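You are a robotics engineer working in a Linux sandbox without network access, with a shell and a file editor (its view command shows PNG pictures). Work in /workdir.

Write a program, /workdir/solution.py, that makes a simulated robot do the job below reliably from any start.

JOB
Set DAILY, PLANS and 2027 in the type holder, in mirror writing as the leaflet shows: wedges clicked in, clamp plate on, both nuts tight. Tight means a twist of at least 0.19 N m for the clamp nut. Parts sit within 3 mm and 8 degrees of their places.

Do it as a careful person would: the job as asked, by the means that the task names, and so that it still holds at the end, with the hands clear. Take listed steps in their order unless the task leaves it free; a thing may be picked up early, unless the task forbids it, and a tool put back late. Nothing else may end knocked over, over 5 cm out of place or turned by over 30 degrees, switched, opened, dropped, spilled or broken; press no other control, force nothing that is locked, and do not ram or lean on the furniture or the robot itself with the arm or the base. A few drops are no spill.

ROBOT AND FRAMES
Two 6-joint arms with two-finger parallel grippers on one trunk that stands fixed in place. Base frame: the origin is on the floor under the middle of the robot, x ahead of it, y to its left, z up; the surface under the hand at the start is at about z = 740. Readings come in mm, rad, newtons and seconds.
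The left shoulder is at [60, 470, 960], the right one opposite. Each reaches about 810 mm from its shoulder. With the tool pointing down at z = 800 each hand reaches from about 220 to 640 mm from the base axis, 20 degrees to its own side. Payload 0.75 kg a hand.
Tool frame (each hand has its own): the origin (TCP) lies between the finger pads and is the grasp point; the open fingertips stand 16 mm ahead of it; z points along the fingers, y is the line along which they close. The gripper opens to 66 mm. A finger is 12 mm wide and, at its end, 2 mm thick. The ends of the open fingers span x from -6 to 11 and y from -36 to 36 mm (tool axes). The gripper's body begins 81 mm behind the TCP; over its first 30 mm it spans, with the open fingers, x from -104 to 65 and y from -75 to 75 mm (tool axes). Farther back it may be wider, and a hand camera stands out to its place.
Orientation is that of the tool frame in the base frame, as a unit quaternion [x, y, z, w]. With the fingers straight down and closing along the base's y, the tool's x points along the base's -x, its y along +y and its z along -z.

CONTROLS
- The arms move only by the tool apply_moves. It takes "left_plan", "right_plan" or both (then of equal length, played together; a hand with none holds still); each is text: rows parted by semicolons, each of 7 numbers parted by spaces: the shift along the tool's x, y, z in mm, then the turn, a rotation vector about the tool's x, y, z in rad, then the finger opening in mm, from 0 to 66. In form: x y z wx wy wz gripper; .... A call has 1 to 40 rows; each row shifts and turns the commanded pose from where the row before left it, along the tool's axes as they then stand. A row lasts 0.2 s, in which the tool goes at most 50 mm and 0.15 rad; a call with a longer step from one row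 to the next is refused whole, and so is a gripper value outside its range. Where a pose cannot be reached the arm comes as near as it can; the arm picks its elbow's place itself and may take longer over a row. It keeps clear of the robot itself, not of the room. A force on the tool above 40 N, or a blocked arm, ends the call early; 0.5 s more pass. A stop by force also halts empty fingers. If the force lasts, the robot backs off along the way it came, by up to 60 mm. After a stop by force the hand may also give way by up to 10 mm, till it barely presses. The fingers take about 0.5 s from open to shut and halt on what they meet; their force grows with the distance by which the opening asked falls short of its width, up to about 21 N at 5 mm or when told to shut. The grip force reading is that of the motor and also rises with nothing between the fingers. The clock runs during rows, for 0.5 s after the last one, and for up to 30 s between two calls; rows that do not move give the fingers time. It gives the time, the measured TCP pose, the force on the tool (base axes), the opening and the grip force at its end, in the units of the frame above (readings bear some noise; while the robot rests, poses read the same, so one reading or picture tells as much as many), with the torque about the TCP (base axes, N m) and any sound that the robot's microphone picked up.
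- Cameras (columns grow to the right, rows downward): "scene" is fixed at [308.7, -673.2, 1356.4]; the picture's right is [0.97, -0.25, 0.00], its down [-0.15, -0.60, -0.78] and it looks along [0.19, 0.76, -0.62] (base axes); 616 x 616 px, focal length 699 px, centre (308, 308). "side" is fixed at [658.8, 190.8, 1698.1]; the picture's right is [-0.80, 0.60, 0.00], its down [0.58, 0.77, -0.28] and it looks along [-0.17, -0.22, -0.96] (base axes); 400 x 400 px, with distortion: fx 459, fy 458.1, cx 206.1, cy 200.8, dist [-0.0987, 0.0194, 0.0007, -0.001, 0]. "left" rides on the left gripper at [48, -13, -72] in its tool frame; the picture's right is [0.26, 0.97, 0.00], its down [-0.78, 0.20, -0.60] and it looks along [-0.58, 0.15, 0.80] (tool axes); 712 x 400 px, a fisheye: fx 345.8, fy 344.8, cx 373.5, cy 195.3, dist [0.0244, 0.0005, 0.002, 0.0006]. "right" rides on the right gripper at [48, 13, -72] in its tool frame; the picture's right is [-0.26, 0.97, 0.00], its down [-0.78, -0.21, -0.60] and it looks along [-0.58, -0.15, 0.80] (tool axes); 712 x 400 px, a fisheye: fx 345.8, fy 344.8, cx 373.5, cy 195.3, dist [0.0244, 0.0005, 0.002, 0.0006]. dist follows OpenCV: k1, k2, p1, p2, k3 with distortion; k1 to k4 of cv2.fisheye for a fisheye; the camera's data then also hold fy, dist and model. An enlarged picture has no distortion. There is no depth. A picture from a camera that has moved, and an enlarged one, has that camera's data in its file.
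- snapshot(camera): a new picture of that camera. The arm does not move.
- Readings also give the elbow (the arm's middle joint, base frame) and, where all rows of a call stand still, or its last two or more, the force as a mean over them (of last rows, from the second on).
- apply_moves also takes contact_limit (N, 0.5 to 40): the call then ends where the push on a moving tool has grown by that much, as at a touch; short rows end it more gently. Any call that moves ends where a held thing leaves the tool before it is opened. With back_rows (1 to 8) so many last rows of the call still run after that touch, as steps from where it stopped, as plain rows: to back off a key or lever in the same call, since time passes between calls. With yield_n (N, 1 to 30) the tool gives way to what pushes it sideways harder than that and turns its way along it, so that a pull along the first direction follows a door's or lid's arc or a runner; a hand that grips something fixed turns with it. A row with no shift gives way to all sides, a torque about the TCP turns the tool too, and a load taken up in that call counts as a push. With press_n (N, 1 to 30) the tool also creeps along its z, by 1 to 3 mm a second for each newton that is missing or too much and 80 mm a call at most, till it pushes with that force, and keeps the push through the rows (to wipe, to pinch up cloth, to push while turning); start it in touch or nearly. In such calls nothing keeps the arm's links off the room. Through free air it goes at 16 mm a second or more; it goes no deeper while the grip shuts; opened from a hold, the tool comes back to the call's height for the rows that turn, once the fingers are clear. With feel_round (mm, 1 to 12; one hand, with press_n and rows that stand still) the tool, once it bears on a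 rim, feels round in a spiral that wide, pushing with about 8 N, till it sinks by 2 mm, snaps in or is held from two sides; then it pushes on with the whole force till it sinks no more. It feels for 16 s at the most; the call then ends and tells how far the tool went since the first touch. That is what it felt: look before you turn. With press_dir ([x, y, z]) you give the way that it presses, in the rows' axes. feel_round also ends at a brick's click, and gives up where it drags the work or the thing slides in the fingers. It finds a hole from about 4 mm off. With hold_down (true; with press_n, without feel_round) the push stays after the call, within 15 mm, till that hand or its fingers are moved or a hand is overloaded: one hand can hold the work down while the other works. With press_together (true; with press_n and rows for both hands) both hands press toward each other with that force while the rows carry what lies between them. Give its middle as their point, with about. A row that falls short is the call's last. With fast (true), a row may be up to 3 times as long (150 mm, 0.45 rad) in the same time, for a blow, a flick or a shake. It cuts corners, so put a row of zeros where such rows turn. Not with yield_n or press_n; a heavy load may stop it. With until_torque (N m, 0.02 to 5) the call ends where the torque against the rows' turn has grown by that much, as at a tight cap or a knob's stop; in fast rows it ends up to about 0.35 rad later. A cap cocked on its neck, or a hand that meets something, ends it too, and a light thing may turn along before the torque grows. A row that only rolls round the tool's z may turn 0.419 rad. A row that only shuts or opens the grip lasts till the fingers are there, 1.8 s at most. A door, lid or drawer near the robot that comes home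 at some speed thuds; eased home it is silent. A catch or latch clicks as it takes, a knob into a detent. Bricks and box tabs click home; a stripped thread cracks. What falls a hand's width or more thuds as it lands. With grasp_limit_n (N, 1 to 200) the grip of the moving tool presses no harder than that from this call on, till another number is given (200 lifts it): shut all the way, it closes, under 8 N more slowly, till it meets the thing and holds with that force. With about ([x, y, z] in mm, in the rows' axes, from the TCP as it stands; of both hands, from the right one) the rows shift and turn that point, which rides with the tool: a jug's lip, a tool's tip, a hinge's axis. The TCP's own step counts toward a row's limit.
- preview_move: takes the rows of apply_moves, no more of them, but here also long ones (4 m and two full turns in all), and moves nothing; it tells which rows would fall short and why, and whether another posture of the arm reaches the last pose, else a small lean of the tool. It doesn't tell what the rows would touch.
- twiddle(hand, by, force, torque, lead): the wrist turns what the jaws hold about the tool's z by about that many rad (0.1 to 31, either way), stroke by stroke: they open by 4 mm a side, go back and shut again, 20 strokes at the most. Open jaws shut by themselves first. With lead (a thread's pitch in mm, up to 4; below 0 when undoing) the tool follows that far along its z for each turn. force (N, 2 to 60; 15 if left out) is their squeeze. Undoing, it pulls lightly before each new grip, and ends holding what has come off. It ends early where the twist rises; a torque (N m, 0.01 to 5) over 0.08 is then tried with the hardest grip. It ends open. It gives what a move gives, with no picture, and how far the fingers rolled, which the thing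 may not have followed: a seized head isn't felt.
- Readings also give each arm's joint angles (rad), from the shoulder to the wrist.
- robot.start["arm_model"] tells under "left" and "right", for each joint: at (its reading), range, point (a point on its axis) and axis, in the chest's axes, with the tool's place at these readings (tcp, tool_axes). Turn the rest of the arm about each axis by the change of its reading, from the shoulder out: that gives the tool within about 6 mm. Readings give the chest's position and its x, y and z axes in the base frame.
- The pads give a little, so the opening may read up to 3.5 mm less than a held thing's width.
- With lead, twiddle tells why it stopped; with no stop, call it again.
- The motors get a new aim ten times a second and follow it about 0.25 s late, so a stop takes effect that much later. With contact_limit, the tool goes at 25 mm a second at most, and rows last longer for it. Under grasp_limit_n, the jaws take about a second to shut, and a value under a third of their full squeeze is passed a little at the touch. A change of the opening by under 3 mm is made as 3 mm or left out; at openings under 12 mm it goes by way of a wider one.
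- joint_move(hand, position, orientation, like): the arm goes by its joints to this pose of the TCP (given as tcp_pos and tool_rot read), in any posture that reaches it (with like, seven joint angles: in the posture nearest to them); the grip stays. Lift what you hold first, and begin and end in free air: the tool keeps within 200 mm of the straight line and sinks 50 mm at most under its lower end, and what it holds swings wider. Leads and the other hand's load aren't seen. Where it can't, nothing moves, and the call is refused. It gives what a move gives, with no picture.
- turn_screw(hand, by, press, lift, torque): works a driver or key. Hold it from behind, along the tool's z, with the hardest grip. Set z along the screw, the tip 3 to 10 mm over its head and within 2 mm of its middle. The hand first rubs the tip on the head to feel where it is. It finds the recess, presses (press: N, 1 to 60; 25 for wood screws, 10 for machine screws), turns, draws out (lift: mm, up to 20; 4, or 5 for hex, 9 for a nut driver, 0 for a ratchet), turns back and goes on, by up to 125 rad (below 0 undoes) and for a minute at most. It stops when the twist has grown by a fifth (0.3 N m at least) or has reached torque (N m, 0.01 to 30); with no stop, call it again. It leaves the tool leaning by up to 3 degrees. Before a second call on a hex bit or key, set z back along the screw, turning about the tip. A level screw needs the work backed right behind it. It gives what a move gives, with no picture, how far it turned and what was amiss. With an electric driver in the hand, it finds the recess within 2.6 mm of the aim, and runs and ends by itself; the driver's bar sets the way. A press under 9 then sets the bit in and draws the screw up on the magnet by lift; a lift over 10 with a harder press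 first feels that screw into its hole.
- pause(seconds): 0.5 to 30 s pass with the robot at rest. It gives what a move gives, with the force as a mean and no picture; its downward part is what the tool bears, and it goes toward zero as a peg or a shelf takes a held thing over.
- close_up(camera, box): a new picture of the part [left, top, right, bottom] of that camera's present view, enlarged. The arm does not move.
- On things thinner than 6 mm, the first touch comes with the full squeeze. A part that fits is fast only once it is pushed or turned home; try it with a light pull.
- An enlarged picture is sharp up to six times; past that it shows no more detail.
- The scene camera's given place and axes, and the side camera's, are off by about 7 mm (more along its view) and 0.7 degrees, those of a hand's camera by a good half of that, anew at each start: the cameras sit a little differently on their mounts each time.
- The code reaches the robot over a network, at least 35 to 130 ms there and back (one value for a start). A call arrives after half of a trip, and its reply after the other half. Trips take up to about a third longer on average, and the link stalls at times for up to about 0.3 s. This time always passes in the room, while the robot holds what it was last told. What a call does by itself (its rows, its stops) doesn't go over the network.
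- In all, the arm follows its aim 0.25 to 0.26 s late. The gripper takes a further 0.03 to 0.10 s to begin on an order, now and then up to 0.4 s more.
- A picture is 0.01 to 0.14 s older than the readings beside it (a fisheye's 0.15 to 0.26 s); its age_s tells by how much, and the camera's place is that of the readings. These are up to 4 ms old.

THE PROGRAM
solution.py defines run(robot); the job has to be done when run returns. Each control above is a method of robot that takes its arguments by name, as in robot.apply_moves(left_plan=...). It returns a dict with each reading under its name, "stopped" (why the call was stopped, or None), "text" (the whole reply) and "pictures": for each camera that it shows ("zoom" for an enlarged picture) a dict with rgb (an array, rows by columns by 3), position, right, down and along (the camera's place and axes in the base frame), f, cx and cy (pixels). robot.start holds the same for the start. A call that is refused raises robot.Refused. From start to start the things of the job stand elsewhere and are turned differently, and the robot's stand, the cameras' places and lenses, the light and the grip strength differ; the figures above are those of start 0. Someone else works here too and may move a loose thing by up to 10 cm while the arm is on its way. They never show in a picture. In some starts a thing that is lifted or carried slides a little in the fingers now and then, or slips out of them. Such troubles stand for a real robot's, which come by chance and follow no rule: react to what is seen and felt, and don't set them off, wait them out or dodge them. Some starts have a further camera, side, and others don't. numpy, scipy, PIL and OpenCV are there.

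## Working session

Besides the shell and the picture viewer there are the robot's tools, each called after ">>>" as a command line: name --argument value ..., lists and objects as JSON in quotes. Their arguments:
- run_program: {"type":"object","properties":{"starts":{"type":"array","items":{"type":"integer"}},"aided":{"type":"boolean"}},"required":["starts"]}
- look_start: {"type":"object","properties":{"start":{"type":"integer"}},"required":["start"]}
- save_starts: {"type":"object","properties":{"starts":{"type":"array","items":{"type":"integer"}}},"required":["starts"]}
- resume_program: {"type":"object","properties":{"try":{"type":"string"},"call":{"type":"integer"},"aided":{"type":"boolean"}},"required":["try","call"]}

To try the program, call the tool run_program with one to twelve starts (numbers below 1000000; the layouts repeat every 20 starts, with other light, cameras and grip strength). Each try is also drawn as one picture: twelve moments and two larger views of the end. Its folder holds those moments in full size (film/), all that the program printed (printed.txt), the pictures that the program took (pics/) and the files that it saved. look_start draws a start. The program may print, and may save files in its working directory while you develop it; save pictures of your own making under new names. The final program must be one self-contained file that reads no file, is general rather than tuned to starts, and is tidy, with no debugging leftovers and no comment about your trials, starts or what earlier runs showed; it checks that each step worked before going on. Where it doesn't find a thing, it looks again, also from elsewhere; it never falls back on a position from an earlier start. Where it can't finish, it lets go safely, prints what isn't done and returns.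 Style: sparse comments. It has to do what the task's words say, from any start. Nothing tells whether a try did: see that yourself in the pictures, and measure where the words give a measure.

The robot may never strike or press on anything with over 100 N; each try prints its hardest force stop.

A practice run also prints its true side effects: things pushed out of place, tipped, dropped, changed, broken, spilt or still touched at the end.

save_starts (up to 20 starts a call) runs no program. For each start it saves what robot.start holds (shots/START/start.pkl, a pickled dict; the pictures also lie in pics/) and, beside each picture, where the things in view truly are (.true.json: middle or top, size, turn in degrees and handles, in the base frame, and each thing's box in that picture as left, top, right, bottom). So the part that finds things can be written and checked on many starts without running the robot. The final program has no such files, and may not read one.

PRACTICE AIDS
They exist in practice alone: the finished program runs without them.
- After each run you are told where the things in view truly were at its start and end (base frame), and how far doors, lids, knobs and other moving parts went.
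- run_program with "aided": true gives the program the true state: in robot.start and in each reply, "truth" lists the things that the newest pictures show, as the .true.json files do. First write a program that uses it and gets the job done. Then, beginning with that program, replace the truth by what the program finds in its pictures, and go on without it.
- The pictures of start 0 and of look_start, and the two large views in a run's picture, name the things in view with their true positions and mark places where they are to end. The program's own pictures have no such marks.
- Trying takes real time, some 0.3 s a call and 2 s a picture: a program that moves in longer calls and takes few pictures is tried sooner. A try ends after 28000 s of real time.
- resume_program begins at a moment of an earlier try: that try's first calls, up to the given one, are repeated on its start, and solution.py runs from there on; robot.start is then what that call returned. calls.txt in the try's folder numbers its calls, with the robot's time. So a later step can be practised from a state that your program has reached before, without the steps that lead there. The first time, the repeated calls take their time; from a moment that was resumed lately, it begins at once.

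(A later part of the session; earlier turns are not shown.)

```bash
cd /workdir; cat src/a_geom.py; cat src/b_vision.py
```

```text
"""Sets DAILY / PLANS / 2027 in the type holder, wedges the rows, fits the clamp plate and tightens its nuts.

Everything is measured in the holder's frame (mm): origin on the mat under its middle, x toward the far
row, y toward the closed end of the channels, z up. The hand cameras tell each arm where it truly is.
"""
import cv2
import numpy as np
from scipy import ndimage as ndi
from scipy.spatial.transform import Rotation

ROWS = ((45.0, 'DAILY'), (0.0, 'PLANS'), (-45.0, '2027'))
FLOOR, STOP, RAIL, BED, STUD_TOP = 12.0, 18.0, 20.0, 28.0, 41.0
CHANNEL, Y_END, Y_STOP = 13.2, 80.4, -43.6
STUDS = ((-44.0, -70.7), (44.0, -70.7))
TIP = 16.0

# Outlines of the mirrored type faces, in tenths of a millimetre.
GLYPHS = {
    'D': '-94 -81 93 -82 97 -76 97 -4 82 45 57 67 20 79 -28 77 -66 60 -84 41 -94 11 / -61 -36 -61 -3 -55 16 '
         '-41 30 -22 38 30 36 53 20 63 1 64 -38 60 -43 -55 -44',
    'A': '-94 -81 92 -24 97 -17 97 21 -78 79 -92 80 -95 47 -50 34 -44 22 -45 -26 -53 -33 -95 -47 / -14 -17 -10'
         ' 23 42 9 56 1 -8 -21',
    'I': '-93 -24 -83 -25 93 -24 97 -20 97 16 93 20 -92 20',
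    'L': '-95 70 -92 -72 96 -70 95 -29 -58 -28 -61 -23 -61 71',
    'Y': '-95 -17 -18 -21 84 -79 95 -80 96 -42 33 -11 22 1 96 42 97 77 90 79 -19 17 -93 17',
    'P': '-94 -77 -58 -81 96 -79 95 26 82 58 70 71 53 77 18 79 -8 66 -31 25 -29 -23 -32 -35 -95 -38 / 2 -36 1 '
         '5 6 25 20 36 42 39 52 35 63 21 65 -32 58 -36',
    'N': '-94 -80 92 -82 97 -77 97 -35 -11 24 -38 42 92 44 97 48 97 77 -92 79 -95 38 -90 28 31 -36 38 -43 32 '
         '-46 -92 -46',
    'S': '-81 -58 -55 -79 -45 -80 -40 -75 -35 -42 -48 -36 -56 -27 -64 -6 -64 16 -53 39 -35 41 -17 22 -4 -38 10'
         ' -61 29 -71 52 -72 76 -62 91 -40 97 -12 97 21 91 50 70 71 52 75 46 71 45 38 61 28 68 13 65 -20 56 '
         '-31 38 -30 27 -16 14 43 -4 72 -27 81 -51 81 -67 75 -86 53 -95 25 -91 -35',
    '2': '-94 -65 -68 -66 -48 -56 -19 -30 17 14 34 24 55 23 66 11 63 -15 40 -27 43 -62 52 -64 66 -59 89 -38 97'
         ' -15 97 17 90 41 67 61 24 61 4 50 -20 26 -29 10 -60 -16 -63 -13 -61 65 -93 65',
    '0': '-95 -13 -79 -46 -53 -61 -31 -66 36 -66 65 -57 85 -42 96 -17 95 22 75 49 46 60 -32 61 -72 47 -86 33 '
         '-95 12 / -64 5 -56 15 -41 21 15 24 51 19 65 8 68 -2 64 -13 51 -24 -10 -29 -45 -25 -55 -20 -63 -11',
    '7': '-94 -38 -63 -39 -30 -30 16 -7 53 20 61 21 64 16 64 -65 92 -69 97 -65 97 63 67 65 28 40 -33 10 -55 4 '
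         '-92 1',
    'E': '-92 -78 96 -77 97 70 64 70 62 -35 25 -36 21 -32 20 62 8 65 -14 61 -14 -32 -18 -36 -56 -36 -61 -30 '
         '-60 76 -91 79 -95 75',
    'K': '-94 -80 95 -81 96 -41 25 -43 19 -37 97 33 97 68 89 70 52 39 23 7 10 5 -9 24 -21 27 -25 35 -58 55 -87'
         ' 80 -96 79 -96 38 -10 -22 -11 -28 -27 -41 -92 -41 -96 -48',
}


class Failed(Exception):
    pass


def rotm(v):
    return Rotation.from_rotvec(np.asarray(v, float)).as_matrix()


def rotv(R):
    return Rotation.from_matrix(R).as_rotvec()


def pose(R, p):
    T = np.eye(4)
    T[:3, :3], T[:3, 3] = R, p
    return T


def shift(x=0.0, y=0.0, z=0.0):
    return pose(np.eye(3), [x, y, z])


def flat(x, y, z=0.0, yaw=0.0):
    return pose(rotm([0, 0, yaw]), [x, y, z])


def twist(d):
    return pose(rotm(d[3:]), d[:3])


def untwist(T):
    return np.r_[T[:3, 3], rotv(T[:3, :3])]


def inv(T):
    return pose(T[:3, :3].T, -T[:3, :3].T @ T[:3, 3])


def apply(T, X):
    return np.asarray(X, float) @ T[:3, :3].T + T[:3, 3]


def yaw_of(T):
    return np.arctan2(T[1, 0] - T[0, 1], T[0, 0] + T[1, 1])


def wrap(angle, period=2 * np.pi):
    return (angle + period / 2) % period - period / 2


def spread(*sigmas):
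    return np.diag(np.square(np.array(sigmas, float)))


def leaning(heading, lean):
    """Tool axes for fingers that lean from straight down toward a heading (degrees), camera on the upper side."""
    down = np.diag([1.0, -1.0, -1.0])
    return rotm([0, 0, np.radians(heading)]) @ rotm([0, -np.radians(lean), 0]) @ down


def tips_at(point, R):
    return pose(R, np.asarray(point, float) - TIP * R[:, 2])
class Edges:
    """Points along edges, each with its direction and the side on which the even face lies."""

    def __init__(self, segments, step):
        X, along, inward, hiding = [], [], [], []
        for a, b, *flag in segments:
            a, b = np.array(a, float), np.array(b, float)
            length = np.linalg.norm(b - a)
            n, d = max(1, int(round(length / step))), (b - a) / length
            X += [a + (b - a) * (k + 0.5) / n for k in range(n)]
            along += [d] * n
            inward += [[-d[1], d[0], 0]] * n
            hiding += [bool(flag)] * n
        self.X, self.along, self.inward, self.hiding = map(np.array, (X, along, inward, hiding))


def loop(points, z):
    points = [(x, y, z) for x, y in points]
    return list(zip(points, points[1:] + points[:1]))


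def rectangle(x0, x1, y0, y1):
    return np.array([(x0, y0), (x1, y0), (x1, y1), (x0, y1)], float)


def circle(x, y, r, n=24):
    a = np.arange(n) * 2 * np.pi / n
    return np.c_[np.cos(a), np.sin(a)] * r / np.cos(np.pi / n) + [x, y]


def holder_model(bevel=0.95, side=68.6, end=92.6, bed=-54.8):
    rails = [(-side, -45 - CHANNEL), (-45 + CHANNEL, -CHANNEL), (CHANNEL, 45 - CHANNEL), (45 + CHANNEL, side)]
    bars = [(a, b, Y_STOP, Y_END, RAIL) for a, b in rails]
    bars += [(-side, side, Y_END, end, RAIL), (-side - 0.5, side + 0.5, -end - 0.5, bed, BED)]
    segments = []
    for x0, x1, y0, y1, z in bars:
        segments += loop(rectangle(x0 + bevel, x1 - bevel, y0 + bevel, y1 - bevel), z)
    segments += loop(rectangle(-side + 0.5, side - 0.5, bed, Y_STOP - bevel), STOP)
    for x, _ in ROWS:
        outline = rectangle(x - CHANNEL, x + CHANNEL, Y_STOP, Y_END)
        segments += loop(outline, FLOOR)
        for k, (a, b) in enumerate(loop(outline, 0)):
            z = (RAIL if k else STOP) - bevel
            segments.append(((*a[:2], z), (*b[:2], z), 'hiding'))
    bars.append((-side, side, bed, Y_STOP, STOP))
    return Edges(segments, 2.5), np.array([[(x0, y0, 0), (x1, y1, z)] for x0, x1, y0, y1, z in bars], float)


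HOLDER, HOLDER_BARS = holder_model()


def tone(rgb, name):
    r, g, b = np.moveaxis(rgb.astype(np.float32), -1, 0)
    return {'light': lambda: 0.3 * r + 0.5 * g + 0.2 * b, 'grey': lambda: np.minimum(np.minimum(r, g), b),
            'red': lambda: np.maximum(r - 1.6 * g + 0.4 * b, 0), 'green': lambda: np.maximum(g - r + 15, 0)}[name]()


class Kind:
    """A sort of part: its box, and the bright outline on top by which it is found."""

    def __init__(self, name, size, top, shade, outlines, period=2 * np.pi):
        self.name, self.size, self.top, self.shade, self.period = name, np.array(size, float), top, shade, period
        self.outlines = []
        for k, points in enumerate(outlines):
            anticlockwise = cv2.contourArea(points.astype(np.float32), True) > 0
            self.outlines.append(points if anticlockwise == (k == 0) else points[::-1])
        self.edges = Edges([s for o in self.outlines for s in loop(o, top)], 1.0 if size[1] < 50 else 2.0)
        self.reach = np.abs(self.outlines[0]).max(0) + 2.5
        step = 0.7 if size[1] < 50 else 2.0
        self.grid = np.mgrid[-self.reach[0]:self.reach[0]:step, -self.reach[1]:self.reach[1]:step].reshape(2, -1).T
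        canvas = np.zeros((1400, 1400), np.float32)
        cv2.fillPoly(canvas, [np.round(o[:, ::-1] * 10 + 700).astype(np.int32) for o in self.outlines], 1.0)
        self.area, self.centroid = canvas.sum() / 100, (np.argwhere(canvas).mean(0) - 700) / 10
        self.pattern = ndi.map_coordinates(cv2.GaussianBlur(canvas, (0, 0), 5), (self.grid * 10 + 700).T, order=1)

    def corners(self, pad=0.0):
        half = self.size[:2] / 2 + pad
        rim = rectangle(-half[0], half[0], -half[1], half[1])
        rim = np.vstack([np.linspace(a, b, 4, endpoint=False) for a, b in zip(rim, np.roll(rim, -1, 0))])
        return np.vstack([np.c_[rim, np.full(len(rim), z)] for z in (0, self.top)])


KINDS = {name: Kind(name, (25, 25 if name.isdigit() else 20, 29), 31.0, 'light',
                    [np.array(part.split(), float).reshape(-1, 2) / 10 for part in text.split('/')],
                    np.pi if name in 'INS0' else 2 * np.pi) for name, text in GLYPHS.items()}
KINDS['wedge'] = Kind('wedge', (25, 22, 16), 16.0, 'red', [rectangle(-12.5, 12.5, -11, 11)], np.pi)
KINDS['nut'] = Kind('nut', (24, 24, 10), 10.0, 'grey', [circle(0, 0, 12, 48), circle(0, 0, 3.1, 16)], 1e-6)
KINDS['plate'] = Kind('plate', (64, 124, 4), 4.0, 'green',
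                      [rectangle(-31.9, 31.9, -61.9, 61.9), circle(14, 44, 3.7), circle(14, -44, 3.7)])
KNOB = np.array([2.0, 0.0])


def likeness(samples, pattern, seen=None):
    weight = np.ones(samples.shape) if seen is None else seen.astype(float)
    total = weight.sum(-1, keepdims=True) + 1e-9
    a = (samples - (samples * weight).sum(-1, keepdims=True) / total) * weight
    b = (pattern - (pattern * weight).sum(-1, keepdims=True) / total) * weight
    return (a * b).sum(-1) / np.sqrt((a * a).sum(-1) * (b * b).sum(-1) + 1e-6)


class View:
    """A picture, its camera's pose in the holder's frame, and a mask of what is covered in it."""

    def __init__(self, picture, camera):
        self.picture, self.camera = picture, camera
        self.covered = np.zeros(picture['rgb'].shape[:2], np.uint8)
        self.tones = {}

    def tone(self, name):
        if name not in self.tones:
            self.tones[name] = tone(self.picture['rgb'], name)
        return self.tones[name]

    def pixels(self, X, T=np.eye(4)):
        p = self.picture
        x, y, z = np.moveaxis(apply(inv(self.camera) @ T, X), -1, 0)
        if p.get('model') == 'fisheye':
            r = np.hypot(x, y) + 1e-9
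            t = np.arctan2(r, z)
            scale = t * np.polyval([*p['dist'][::-1], 1], t * t) / r
        else:
            scale = 1 / np.maximum(z, 1e-3)
        return np.stack([p['cx'] + p['f'] * x * scale, p['cy'] + p.get('fy', p['f']) * y * scale], -1) - 0.5

    def sample(self, image, u, outside=None):
        if outside is None:
            return ndi.map_coordinates(image, [u[..., 1], u[..., 0]], order=1, mode='nearest')
        return ndi.map_coordinates(image, [u[..., 1], u[..., 0]], order=0, cval=outside)

    def seen(self, u):
        return self.sample(self.covered, u, 1) == 0

    def cover(self, X, T):
        u = np.clip(self.pixels(X, T), -4000, 4000).astype(np.int32)
        cv2.fillConvexPoly(self.covered, cv2.convexHull(u), 1)

    def cover_fingers(self, tool, opening):
        for sign in (-1, 1):
            corners = np.array([(24, 60, -52), (22, 25, -45), (7, 1, 17), (6, -0.5, 17), (-7, -0.5, 17),
                                (-32, 2, -50), (-20, 70, -50), (24, 60, -52)], float)
            corners[:, 1] = sign * (corners[:, 1] + opening / 2)
            X = np.vstack([np.linspace(a, b, 10) for a, b in zip(corners, corners[1:])])
            cv2.fillPoly(self.covered, [np.clip(self.pixels(X, tool), -4000, 4000).astype(np.int32)], 1)

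    def plan(self, shade, z, centre, half, scale):
        """The picture as seen from above at a height; rows run along x and columns along y."""
        steps = np.arange(-half, half, 1 / scale)
        X = np.stack([*np.meshgrid(centre[0] + steps, centre[1] + steps, indexing='ij'),
                      np.full((len(steps),) * 2, z)], -1)
        u = self.pixels(X)
        return self.sample(self.tone(shade), u), self.seen(u), X

    def profiles(self, edges, keep, T, shade, reach, falling):
        """For each edge point, how much each offset along its normal looks like the end of the even face."""
        X = edges.X[keep]
        u = self.pixels(X, T)
        t = self.pixels(X + 0.2 * edges.along[keep], T) - u
        t /= np.linalg.norm(t, axis=1, keepdims=True) + 1e-9
        n = np.c_[-t[:, 1], t[:, 0]]
        n *= np.sign(((u - self.pixels(X + 0.2 * edges.inward[keep], T)) * n).sum(1, keepdims=True))
        offsets = np.arange(-reach - 7, reach + 3.1, 0.5)
        line = u[:, None] + n[:, None] * offsets[:, None]
        values = sum(self.sample(self.tone(shade), line + k * t[:, None]) for k in (-1.5, 0, 1.5)) / 3
        slope = ndi.gaussian_filter1d(values, 1.2, axis=1, order=1) * 2
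        inside = np.roll(values, 6, 1)
        strength = (-slope if falling else np.abs(slope)) / (inside + 25)
        before = np.roll(ndi.maximum_filter1d(np.abs(slope), 6, axis=1), 8, 1) / (inside + 25)
        peak = (strength >= np.roll(strength, 1, 1)) & (strength > np.roll(strength, -1, 1))
        score = np.clip((strength - 1.2 * before - 0.008) / (0.08 if falling else 0.03), 0, 1) * peak
        seen = self.seen(line)
        score *= seen & (np.abs(offsets) <= reach) & (inside > 0.3 * np.percentile(values[seen], 90) if seen.any() else 0)
        a, c = np.roll(strength, 1, 1), np.roll(strength, -1, 1)
        exact = offsets + 0.25 * (a - c) / np.minimum(a - 2 * strength + c, -1e-9)
        return u, n, offsets, np.where(peak, exact, offsets), score

    def fit(self, edges, T, prior, shade, reach, bars=None):
        """Refines a pose on edges. Returns it, its covariance, and the number and share of points that agree."""
        information, d = np.linalg.inv(prior), np.zeros(6)
        steps = np.diag([0.01] * 3 + [1e-4] * 3)
        for k, radius in enumerate([reach] + [r for r in (10, 7, 5, 3.5, 2.5, 2.5) if r < reach]):
            now = T @ twist(d)
            keep = np.ones(len(edges.X), bool) if bars is None else in_sight(edges, (inv(now) @ self.camera)[:3, 3], bars)
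            u, n, offsets, exact, score = self.profiles(edges, keep, now, shade, radius, bars is None)
            expected, width = np.zeros(len(u)), radius / 2
            if k == 0 and reach > 6:
                expected, width = n @ best_shift(n, offsets, score, reach), 4.0
            best = (score * np.exp(-0.5 * ((offsets - expected[:, None]) / width) ** 2)).argmax(1)
            rows = np.arange(len(u))
            found, trust = u + n * exact[rows, best, None], score[rows, best]
            error = expected - exact[rows, best]
            for _ in range(3):
                def residual(e):
                    return ((self.pixels(edges.X[keep], T @ twist(e)) - found) * n).sum(1)
                r = residual(d)
                J = np.stack([(residual(d + s) - r) / s.sum() for s in steps], 1)
                w = trust / (1 + (error / (0.7 * width)) ** 2) ** 2 / max(3.0, width ** 2)
                total = (J.T * w) @ J + information
                d = d - np.linalg.solve(total, (J.T * w) @ r + information @ d)
                error = residual(d)
        agree = int(((np.abs(error) < 1.2) & (trust > 0.3)).sum())
        return T @ twist(d), np.linalg.inv(total), agree, agree / max(1, self.seen(u).sum())

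    def likeness(self, kind, T):
        u = self.pixels(np.c_[kind.grid, np.full(len(kind.grid), kind.top)], T)
        seen = self.seen(u)
        return likeness(self.sample(self.tone(kind.shade), u), kind.pattern, seen) if seen.mean() > 0.25 else 0.0

    def refine(self, kind, T, prior, reach=10):
        """The pose of a part near T, and how like the part the picture is there."""
        T = self.fit(kind.edges, T, prior, kind.shade, reach)[0]
        return T, self.likeness(kind, T)

    def detect(self, kinds, centre, half, base=0.0):
        """Upright parts of kinds that share a tone and a height, as (kind, pose, likeness)."""
        shade, scale = kinds[0].shade, 2.0
        image, seen, X = self.plan(shade, base + kinds[0].top, centre, half, scale)
        size = int(scale * (8 + min(kinds[0].size[:2]))) | 1
        local = cv2.dilate(image, np.ones((size, size), np.uint8))
        mask = (image > 0.6 * local) & (local > 45) & seen
        _, _, stats, centroids = cv2.connectedComponentsWithStats(mask.astype(np.uint8))
        found = []
        for area, (column, row) in zip(stats[1:, 4] / scale ** 2, centroids[1:]):
            middle, guesses = X[0, 0, :2] + np.array([row, column]) / scale, []
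            for kind in (k for k in kinds if 0.55 < area / k.area < 1.6):
                yaws = np.arange(-kind.period / 2, kind.period / 2, 0.08)
                turns = np.array([rotm([0, 0, a])[:2, :2] for a in yaws])
                points = np.einsum('aij,nj->ain', turns, kind.grid - kind.centroid) + (middle - X[0, 0, :2])[:, None]
                scores = likeness(ndi.map_coordinates(image, np.moveaxis(points, 1, 0) * scale, order=1), kind.pattern)
                for k in {scores.argmax(), (scores.argmax() + len(yaws) // 2) % len(yaws)}:
                    guesses.append((scores[k], kind, flat(*(middle - turns[k] @ kind.centroid), base, yaws[k])))
            guesses = sorted((g for g in guesses if g[0] > 0.55), key=lambda g: -g[0])[:3]
            fits = [(kind, *self.refine(kind, T, spread(2, 2, 4, 0.01, 0.01, 0.1), 6)) for _, kind, T in guesses]
            if fits and max(f[2] for f in fits) > 0.82:
                found.append(max(fits, key=lambda f: f[2]))
        return found


def in_sight(edges, eye, bars):
    ray = eye - edges.X
    behind = (ray * edges.inward).sum(1) < 0
    ray = np.where(np.abs(ray) < 1e-9, 1e-9, ray)[:, None]
    a, b = (bars[:, 0] + 0.05 - edges.X[:, None]) / ray, (bars[:, 1] - 0.05 - edges.X[:, None]) / ray
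    blocked = (np.maximum(a, b).min(2) > np.maximum(np.minimum(a, b).max(2), 0)).any(1)
    return np.where(edges.hiding, behind, ~blocked)


def best_shift(normals, offsets, score, reach):
    score = ndi.gaussian_filter1d(ndi.maximum_filter1d(score, 5, axis=1), 2.5, axis=1)
    shifts = np.mgrid[-reach:reach + 1, -reach:reach + 1].reshape(2, -1).T
    index = np.clip(np.round((shifts @ normals.T - offsets[0]) * 2).astype(int), 0, len(offsets) - 1)
    votes = score[np.arange(len(normals)), index].sum(1)
    return shifts[(votes * (1 - 0.15 * (shifts ** 2).sum(1) / reach ** 2)).argmax()]


def stated_pose(picture):
    R = Rotation.from_matrix(np.stack([picture[k] for k in ('right', 'down', 'along')], 1)).as_matrix()
    return pose(R, picture['position'])
```

```bash
cd /workdir; cat dev/kin.py; cat dev/lib1.py; cat dev/lib2.py; cat dev/fing.py; cat dev/an6.py
```

```text
import numpy as np
from scipy.spatial.transform import Rotation as Rot
def rotm(v): return Rot.from_rotvec(v).as_matrix()
def rotv(R): return Rot.from_matrix(R).as_rotvec()
def pose(R,p):
    T=np.eye(4); T[:3,:3]=R; T[:3,3]=p; return T
class Kin:
    def __init__(s,start,side):
        m=start['arm_model'][side]; k=[0,1,3,4,5,6]
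        c=np.array(start['chest position'])
        s.at=np.array(m['at'])[k]; s.pt=np.array(m['point'])[k]+c; s.ax=np.array(m['axis'])[k]
        s.ax/=np.linalg.norm(s.ax,axis=1)[:,None]
        s.T0=pose(Rot.from_matrix(np.array(m['tool_axes']).T).as_matrix(),np.array(m['tcp'])+c)
        s.range=np.array(m['range'])[k]
    def fk(s,q,jac=False):
        T=np.eye(4); A=[];P=[]
        for i in range(6):
            A.append(T[:3,:3]@s.ax[i]); P.append(T[:3,:3]@s.pt[i]+T[:3,3])
            R=rotm(s.ax[i]*(q[i]-s.at[i])); T=T@pose(R,s.pt[i]-R@s.pt[i])
        T=T@s.T0
        if not jac: return T
        A=np.array(A);P=np.array(P)
        return T,np.vstack([np.cross(A,T[:3,3]-P).T,A.T])
    def ik(s,T,q):
        q=np.array(q,float)
        for _ in range(60):
            F,J=s.fk(q,True)
            e=np.r_[T[:3,3]-F[:3,3],200*rotv(T[:3,:3]@F[:3,:3].T)]
            if np.abs(e).max()<1e-3: break
            J[3:]*=200
            d=np.linalg.solve(J.T@J+4*np.eye(6),J.T@e)
            q+=d*min(1,0.3/np.abs(d).max()); q[2]=max(q[2],0.2)
        return q
def lean(side,th,tilt=0,yaw=0):
    sg=1 if side=='right' else -1
    th=np.radians(th)
    z=np.array([0,sg*np.sin(th),-np.cos(th)]); x=np.array([0,sg*np.cos(th),np.sin(th)])
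    return rotm([0,0,np.radians(yaw)])@rotm([0,-np.radians(tilt),0])@np.stack([x,np.cross(z,x),z],1)
import pickle,time
from PIL import Image
LOG=[]
class Arm:
    def __init__(s,robot,side):
        s.r=robot; s.side=side; s.last=robot.start; s.k=Kin(robot.start,side)
        s.p=np.array(robot.start[side+'_tcp_pos'],float); s.R=Rot.from_quat(robot.start[side+'_tool_rot']).as_matrix(); s.g=66
    def pos(s): return np.array(s.last[s.side+'_tcp_pos'],float)
    def q(s): return np.array(s.last[s.side+'_joint angles'])[[0,1,3,4,5,6]]
    def go(s,p,R=None,g=None,step=40,still=0,tag='',**kw):
        R=s.R if R is None else R; g=s.g if g is None else g
        p=np.array(p,float); w=Rot.from_matrix(s.R.T@R).as_rotvec()
        n=int(max(1,np.ceil(np.linalg.norm(p-s.p)/step),np.ceil(np.linalg.norm(w)/0.14)))
        rows=[];Rk=s.R
        for i in range(n):
            d=Rk.T@(p-s.p)/n
            rows.append(' '.join('%.5f'%v for v in [*d,*(w/n),g])); Rk=Rk@Rot.from_rotvec(w/n).as_matrix()
        rows+=['0 0 0 0 0 0 %.1f'%g]*still
        s.last=s.r.apply_moves(**{s.side+'_plan':'; '.join(rows)},**kw)
        s.p,s.R,s.g=p,R,g
        LOG.append(dict(side=s.side,tag=tag,cmd=pose(R,p),g=g,r={k:v for k,v in s.last.items() if k not in('pictures',)}))
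        return s.last
    def snap(s,cam=None):
        o=s.r.snapshot(camera=cam or s.side); LOG[-1].setdefault('pics',{}).update(o['pictures']); return o['pictures'][cam or s.side]
    def zoom(s,box,cam=None):
        o=s.r.close_up(camera=cam or s.side,box=box); LOG[-1].setdefault('zooms',[]).append(o['pictures']['zoom'])
def save(robot): pickle.dump(dict(log=LOG,start=robot.start),open('log.pkl','wb'))
class Servo(Arm):
    def __init__(s,robot,side):
        super().__init__(robot,side)
        s.qc=s.q(); s.hi=np.array([5,3,15,2,-7,3])*1e-3; s.lo=np.array([-5,-27,-2,-4,-13,-6])*1e-3
    def qf(s):
        q=s.q(); T,J=s.k.fk(q,True); J=J[:3]
        return q+J.T@np.linalg.solve(J@J.T+1e3*np.eye(3),s.pos()-T[:3,3])
    def step(s,T,tag='',still=0,**kw):
        q=s.qf(); qt=s.k.ik(T,q); e=qt-q
        tol=np.array([.3,.3,.5,1,1,2])*1e-3
        up,dn=e>tol,e<-tol
        keep=np.clip(s.qc-q,s.lo+.25*(s.hi-s.lo),s.hi-.25*(s.hi-s.lo))
        s.qc=qt+np.where(up,s.hi,np.where(dn,s.lo,keep))
        C=s.k.fk(s.qc); s.go(C[:3,3],C[:3,:3],tag=tag,still=still,**kw)
        q2=s.qf(); e2=qt-q2
        LOG[-1].update(qc=s.qc.copy(),qt=qt,q0=q,q1=q2,target=T,hi=s.hi.copy(),lo=s.lo.copy())
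        if np.abs(e).max()<0.08:
            s.hi+=np.where(up,0.7*e2,0); s.lo+=np.where(dn,0.7*e2,0)
import sys,pickle; sys.path.insert(0,'dev')
from vis0 import *
from scipy.optimize import least_squares
np.set_printoptions(precision=2,suppress=True,linewidth=200)
D=pickle.load(open('runs/006_start1/log.pkl','rb'))['log']
for side in('right','left'):
    obs=[]
    for e in D:
        if e['tag']!='finger' or e['side']!=side or e['g']==0: continue
        z=e['zooms'][0]; r=e['r']; Tt=pose(Rot.from_quat(r[side+'_tool_rot']).as_matrix(),r[side+'_tcp_pos']); M=inv(Tt)@campose(z)
        m=(cv2.GaussianBlur(z['rgb'].max(2),(0,0),1)<35).astype(np.uint8); m=cv2.morphologyEx(m,cv2.MORPH_OPEN,np.ones((3,3),np.uint8))
        n,lab=cv2.connectedComponents(m)
        for sg in(-1,1):
            c=project(z,app(inv(M),[6,sg*e['g']/2,16])); c2=project(z,app(inv(M),[3,sg*(e['g']/2+6),-10])).astype(int)
            yy,xx=np.nonzero(lab==lab[c2[1],min(c2[0],711)]); k=(np.hypot(xx-c[0],yy-c[1])<70)
            xx,yy=xx[k],yy[k]; i=(-yy-sg*xx*0.5).argmax(); obs.append((z,M,sg,e['g'],np.array([xx[i],yy[i]])))
    f=lambda x:np.concatenate([project(z,app(inv(pose(M[:3,:3]@rotm([0,0,x[4]]),M[:3,3]+x[:3])),[6,sg*(g/2+x[3]),16]))-u for z,M,sg,g,u in obs])
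    r=least_squares(f,np.zeros(5)); print(side,M[:3,3],r.x,r.fun)
print(M)
import sys,pickle,time
exec(open('src/a_geom.py').read()); exec(open('src/b_vision.py').read())
np.set_printoptions(precision=1,suppress=True,linewidth=200,floatmode='fixed')
D=pickle.load(open('runs/005_start0/log.pkl','rb')); H=shift(485,0,749)
o=pickle.load(open('dev/an2.pkl','rb')); k=0; V=[]
for i,e in enumerate(D['log']):
    if 'pics' not in e: continue
    s=e['side']; p=e['pics'][s]; r=e['r']; C=stated_pose(p)
    Tt=pose(Rotation.from_quat(r[s+'_tool_rot']).as_matrix(),r[s+'_tcp_pos']); M=inv(Tt)@C
    if i in(2,67): E=inv(o[1 if i==2 else 15][2])@o[1 if i==2 else 15][3]
    v=View(p,inv(H)@C@E); v.cover_fingers(v.camera@inv(M),40); v.covered=cv2.dilate(v.covered,np.ones((15,15),np.uint8)); t=time.time()
    if e['tag']=='pick':
        f=[x for ks in([KINDS[c] for c in GLYPHS],[KINDS['wedge']],[KINDS['nut']],[KINDS['plate']]) for x in v.detect(ks,v.camera[:2,3],110)]
        print(i,[(a.name,*np.round(T[:3,3]+[485,0,0],1).tolist(),round(np.degrees(yaw_of(T)).item(),1),round(float(sc),2)) for a,T,sc in f],'%.1fs'%(time.time()-t)); continue
    T,cov,n,sh=v.fit(HOLDER,np.eye(4),spread(5,5,5,.04,.04,.04),'light',16,HOLDER_BARS)
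    v.camera=inv(T)@v.camera; Tr=H@v.camera@inv(M); V.append(v)
    print(i,s[0],'dp',Tr[:3,3]-Tt[:3,3],'dr',np.degrees(rotv(Tr[:3,:3]@Tt[:3,:3].T)),n,'%.2f %.2fs'%(sh,time.time()-t))
pickle.dump([(v.picture,v.camera,v.covered) for v in V],open('dev/an6.pkl','wb'))
```

View /workdir/start0/pics/000_scene.png

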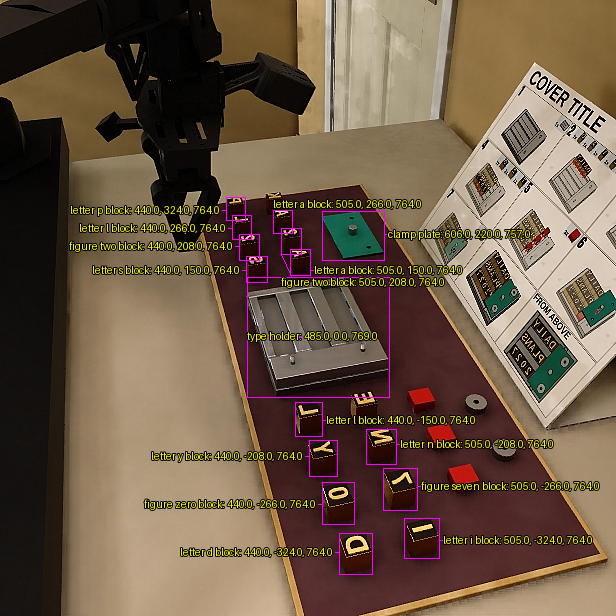

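```bash
cd /workdir; ls runs/005_start0 runs/005_start0/pics | head -40; ls runs/003_start0/pics runs/004_start0/pics; cat shots/0/pics/*scene*.true.json | head -60; cat dev/mont.py; cat dev/vis0.py | tail -30
```

```text
runs/005_start0:
calls.txt
film
film.png
log.pkl
pics
printed.txt
solution.py

runs/005_start0/pics:
000_left.json
000_left.png
000_right.json
000_right.png
000_scene.json
000_scene.png
000_side.json
000_side.png
005_right.json
005_right.png
007_right.json
007_right.png
008_zoom.json
008_zoom.png
017_right.json
017_right.png
026_right.json
026_right.png
036_right.json
036_right.png
045_right.json
045_right.png
054_right.json
054_right.png
063_right.json
063_right.png
066_right.json
066_right.png
070_right.json
070_right.png
runs/003_start0/pics:
000_left.json
000_left.png
000_right.json
000_right.png
000_scene.json
000_scene.png
000_side.json
000_side.png
004_right.json
004_right.png
005_zoom.json
005_zoom.png
006_zoom.json
006_zoom.png
064_right.json
064_right.png
066_right.json
066_right.png
067_scene.json
067_scene.png

runs/004_start0/pics:
000_left.json
000_left.png
000_right.json
000_right.png
000_scene.json
000_scene.png
000_side.json
000_side.png
004_zoom.json
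004_zoom.png
005_zoom.json
005_zoom.png
006_zoom.json
006_zoom.png
007_zoom.json
007_zoom.png
008_zoom.json
008_zoom.png
009_zoom.json
009_zoom.png
010_zoom.json
010_zoom.png
011_zoom.json
011_zoom.png
012_zoom.json
012_zoom.png
013_zoom.json
013_zoom.png
014_zoom.json
014_zoom.png
015_zoom.json
015_zoom.png
016_zoom.json
016_zoom.png
017_zoom.json
017_zoom.png
018_zoom.json
018_zoom.png
{"time_s": 0.0, "things": [{"name": "type holder", "centre": [485.0, 0.0, 769.0], "size": [190.0, 140.0, 41.0], "yaw": -90.0, "tilt": 0, "foot_top_z": [749.0, 790.0], "box": [247, 277, 389, 397]}, {"name": "letter y block", "centre": [440.0, -208.0, 764.0], "size": [20.0, 25.0, 31.0], "yaw": -90.0, "tilt": 0, "foot_top_z": [749.0, 780.0], "box": [309, 440, 337, 476]}, {"name": "letter l block", "centre": [440.0, 266.0, 764.0], "size": [20.0, 25.0, 31.0], "yaw": -90.0, "tilt": 0, "foot_top_z": [749.0, 780.0], "box": [232, 215, 251, 239]}, {"name": "letter i block", "centre": [505.0, -324.0, 764.0], "size": [20.0, 25.0, 31.0], "yaw": -90.0, "tilt": 0, "foot_top_z": [749.0, 780.0], "box": [404, 518, 439, 558]}, {"name": "letter a block", "centre": [505.0, 150.0, 764.0], "size": [20.0, 25.0, 31.0], "yaw": -90.0, "tilt": 0, "foot_top_z": [749.0, 780.0], "box": [290, 249, 310, 275]}, {"name": "letter d block", "centre": [440.0, -324.0, 764.0], "size": [20.0, 25.0, 31.0], "yaw": -90.0, "tilt": 0, "foot_top_z": [749.0, 780.0], "box": [339, 533, 372, 574]}, {"name": "letter s block", "centre": [440.0, 150.0, 764.0], "size": [20.0, 25.0, 31.0], "yaw": -90.0, "tilt": 0, "foot_top_z": [749.0, 780.0], "box": [246, 256, 267, 282]}, {"name": "letter n block", "centre": [505.0, -208.0, 764.0], "size": [20.0, 25.0, 31.0], "yaw": -90.0, "tilt": 0, "foot_top_z": [749.0, 780.0], "box": [366, 429, 396, 464]},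 {"name": "letter a block", "centre": [505.0, 266.0, 764.0], "size": [20.0, 25.0, 31.0], "yaw": -90.0, "tilt": 0, "foot_top_z": [749.0, 780.0], "box": [273, 210, 292, 233]}, {"name": "letter l block", "centre": [440.0, -150.0, 764.0], "size": [20.0, 25.0, 31.0], "yaw": -90.0, "tilt": 0, "foot_top_z": [749.0, 780.0], "box": [295, 402, 322, 436]}, {"name": "letter p block", "centre": [440.0, 324.0, 764.0], "size": [20.0, 25.0, 31.0], "yaw": -90.0, "tilt": 0, "foot_top_z": [749.0, 780.0], "box": [226, 197, 245, 220]}, {"name": "figure seven block", "centre": [505.0, -266.0, 764.0], "size": [25.0, 25.0, 31.0], "yaw": -90.0, "tilt": 0, "foot_top_z": [749.0, 780.0], "box": [383, 468, 417, 510]}, {"name": "figure two block", "centre": [505.0, 208.0, 764.0], "size": [25.0, 25.0, 31.0], "yaw": -90.0, "tilt": 0, "foot_top_z": [749.0, 780.0], "box": [281, 228, 301, 254]}, {"name": "figure zero block", "centre": [440.0, -266.0, 764.0], "size": [25.0, 25.0, 31.0], "yaw": -90.0, "tilt": 0, "foot_top_z": [749.0, 780.0], "box": [322, 482, 354, 524]}, {"name": "figure two block", "centre": [440.0, 208.0, 764.0], "size": [25.0, 25.0, 31.0], "yaw": -90.0, "tilt": 0, "foot_top_z": [749.0, 780.0], "box": [239, 234, 259, 260]}, {"name": "clamp plate", "centre": [606.0, 220.0, 757.0], "size": [64.0, 124.0, 16.0], "yaw": 0.0, "tilt": 0, "foot_top_z": [749.0, 765.0], "box": [322, 211, 384, 260]}]}import sys
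from PIL import Image
# usage: mont.py out cols size files...
out,cols,size=sys.argv[1],int(sys.argv[2]),int(sys.argv[3]); fs=sys.argv[4:]
ims=[Image.open(f).convert('RGB') for f in fs]
ims=[m.resize((size,int(size*m.height/m.width)),Image.LANCZOS) for m in ims]
h=max(m.height for m in ims)
W=Image.new('RGB',(cols*size,h*((len(ims)+cols-1)//cols)))
for i,m in enumerate(ims): W.paste(m,(i%cols*size,i//cols*h))
W.save(out)
    pr=ndi.map_coordinates(g,[P[...,1],P[...,0]],order=1,mode='nearest').mean(2)
    e=ndi.gaussian_filter1d(np.abs(ndi.gaussian_filter1d(pr,1.2,axis=1,order=1)),2*sm,axis=1)
    sc=e*np.exp(-0.5*(s/rad)**2)*((e>=np.roll(e,1,1))&(e>=np.roll(e,-1,1))&(np.abs(s)<=rad))
    k=np.clip(sc.argmax(1),1,len(s)-2); r=np.arange(len(k))
    a,b,c=e[r,k-1],e[r,k],e[r,k+1]
    off=s[k]+0.25*(a-c)/np.minimum(a-2*b+c,-1e-9)
    v=u+n*off[:,None]; H,W=g.shape
    ok=(sc.max(1)>0.025)&(v[:,0]>3)&(v[:,0]<W-4)&(v[:,1]>3)&(v[:,1]<H-4)&(Y[:,2]>0)
    vi=np.clip(np.round(v).astype(int),0,[W-1,H-1]); ok&=~bad[vi[:,1],vi[:,0]]
    return v,n,ok,b
def fit(p,T,S,B,rads=(24,16,10,6,4,3,3),sm=1.0):
    g=gray(p); bad=fingers(p)
    n=np.maximum(2,(np.linalg.norm(S[:,1]-S[:,0],axis=1)/2.5).astype(int))
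    X0,D0,I=sample(S,n)
    for rad in rads:
        vis=~hidden(inv(T)[:3,3],X0,B); X,D=X0[vis],D0[vis]
        v,nn,ok,st=match(p,g,bad,T,X,D,rad,sm); X,v,nn,st=X[ok],v[ok],nn[ok],st[ok]
        for it in range(4):
            res=lambda d:((project(p,app(T@pose(rotm(d[3:]),d[:3]),X))-v)*nn).sum(1)
            r=res(np.zeros(6)); J=np.stack([(res(np.eye(6)[i]*h)-r)/h for i,h in enumerate([.01]*3+[1e-4]*3)],1)
            w=np.minimum(1,st/0.15)/(1+(r/(0.25*rad))**2)**2
            d=-np.linalg.solve((J.T*w)@J+np.diag([1e-2]*3+[100]*3),(J.T*w)@r); T=T@pose(rotm(d[3:]),d[:3])
    return T,dict(idx=np.flatnonzero(vis)[ok],v=v,n=nn,st=st,r=r)
def draw(p,T,S,B,sc=2):
    X,D,I=sample(S,np.maximum(2,(np.linalg.norm(S[:,1]-S[:,0],axis=1)/2.5).astype(int)))
    X=X[~hidden(inv(T)[:3,3],X,B)]
    im=cv2.resize(p['rgb'],None,fx=sc,fy=sc,interpolation=cv2.INTER_CUBIC)
    for u in project(p,app(T,X)):
        cv2.circle(im,tuple(int(round(a)) for a in ((u+.5)*sc-.5)*8),8,(0,255,0),-1,cv2.LINE_AA,3)
    return im
```

```bash
cd /workdir; ls runs/005_start0/pics/*.png | wc -l; ls runs/005_start0/pics/*.png | tr '\n' ' '; python3 dev/mont.py /tmp/m.png 2 712 runs/005_start0/pics/005_right.png runs/005_start0/pics/017_right.png runs/005_start0/pics/063_right.png runs/005_start0/pics/066_right.png runs/005_start0/pics/070_right.png runs/005_start0/pics/007_right.png
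```

```text
46
runs/005_start0/pics/000_left.png runs/005_start0/pics/000_right.png runs/005_start0/pics/000_scene.png runs/005_start0/pics/000_side.png runs/005_start0/pics/005_right.png runs/005_start0/pics/007_right.png runs/005_start0/pics/008_zoom.png runs/005_start0/pics/017_right.png runs/005_start0/pics/026_right.png runs/005_start0/pics/036_right.png runs/005_start0/pics/045_right.png runs/005_start0/pics/054_right.png runs/005_start0/pics/063_right.png runs/005_start0/pics/066_right.png runs/005_start0/pics/070_right.png runs/005_start0/pics/073_right.png runs/005_start0/pics/077_right.png runs/005_start0/pics/080_right.png runs/005_start0/pics/083_right.png runs/005_start0/pics/084_zoom.png runs/005_start0/pics/088_right.png runs/005_start0/pics/091_right.png runs/005_start0/pics/095_right.png runs/005_start0/pics/098_right.png runs/005_start0/pics/099_zoom.png runs/005_start0/pics/103_left.png runs/005_start0/pics/105_left.png runs/005_start0/pics/106_zoom.png runs/005_start0/pics/115_left.png runs/005_start0/pics/125_left.png runs/005_start0/pics/134_left.png runs/005_start0/pics/143_left.png runs/005_start0/pics/152_left.png runs/005_start0/pics/161_left.png runs/005_start0/pics/164_left.png runs/005_start0/pics/168_left.png runs/005_start0/pics/171_left.png runs/005_start0/pics/174_left.png runs/005_start0/pics/178_left.png runs/005_start0/pics/181_left.png runs/005_start0/pics/182_zoom.png runs/005_start0/pics/185_left.png runs/005_start0/pics/189_left.png runs/005_start0/pics/192_left.png runs/005_start0/pics/195_left.png runs/005_start0/pics/196_zoom.png 
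```

View /tmp/m.png

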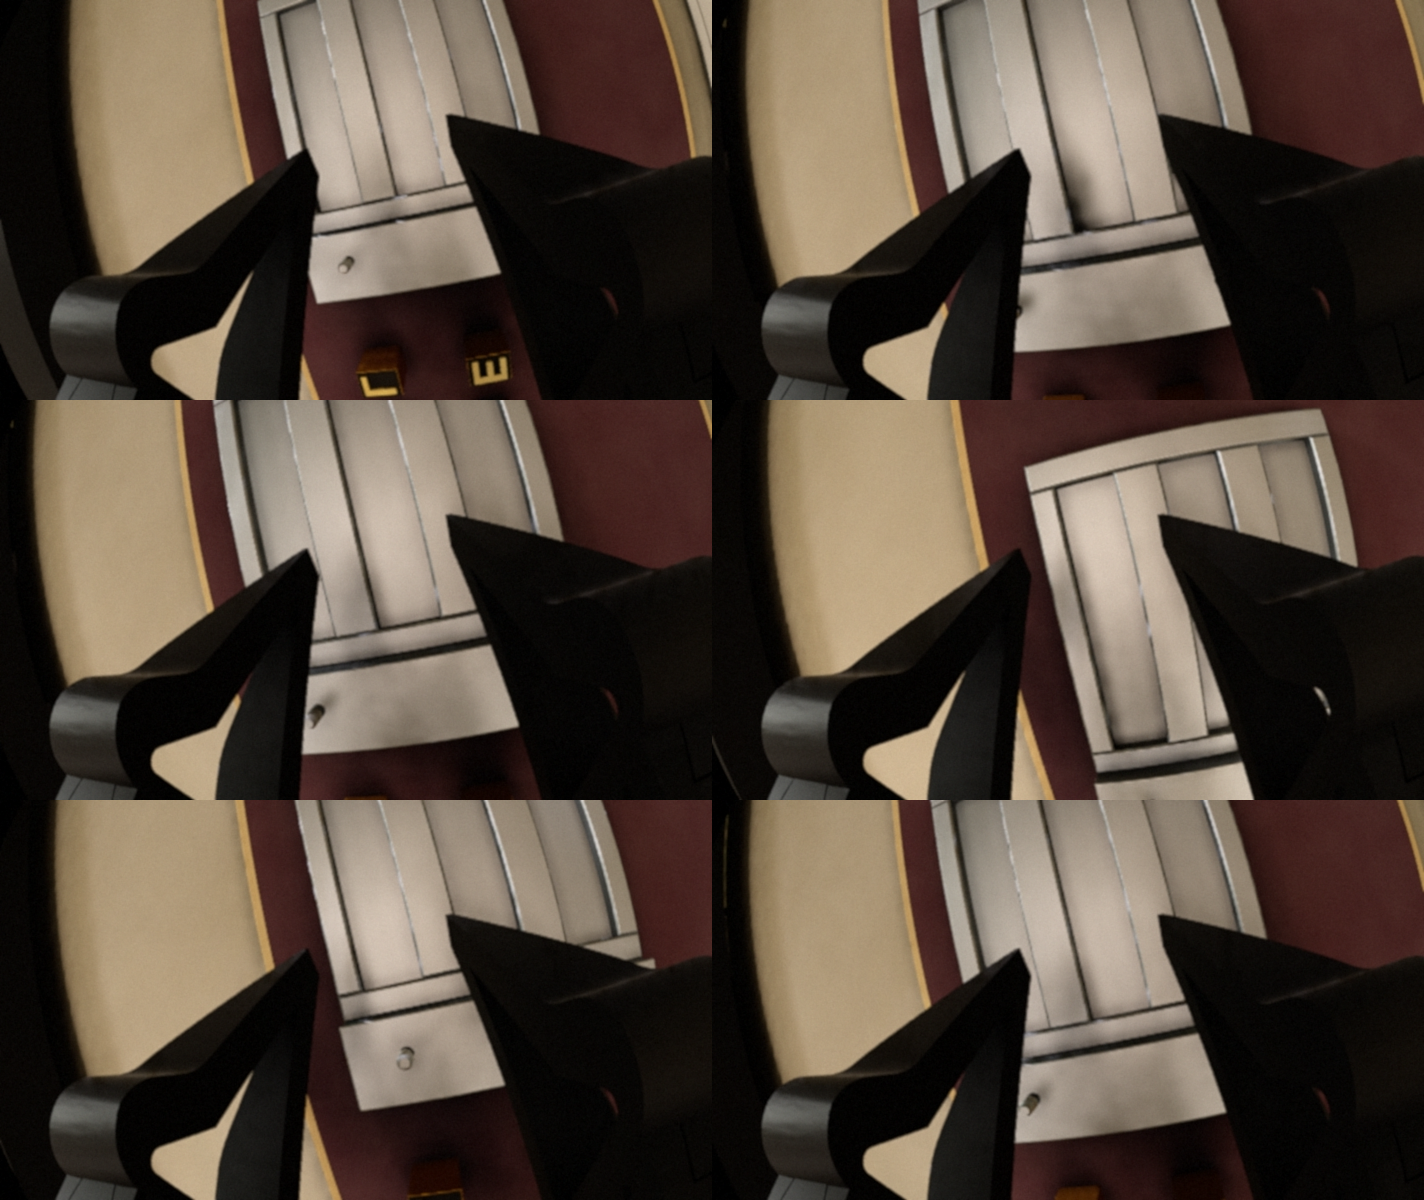

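```bash
cd /workdir; python3 dev/mont.py /tmp/m.png 5 300 runs/004_start0/pics/0*_zoom.png
```

```text
(no output)
```

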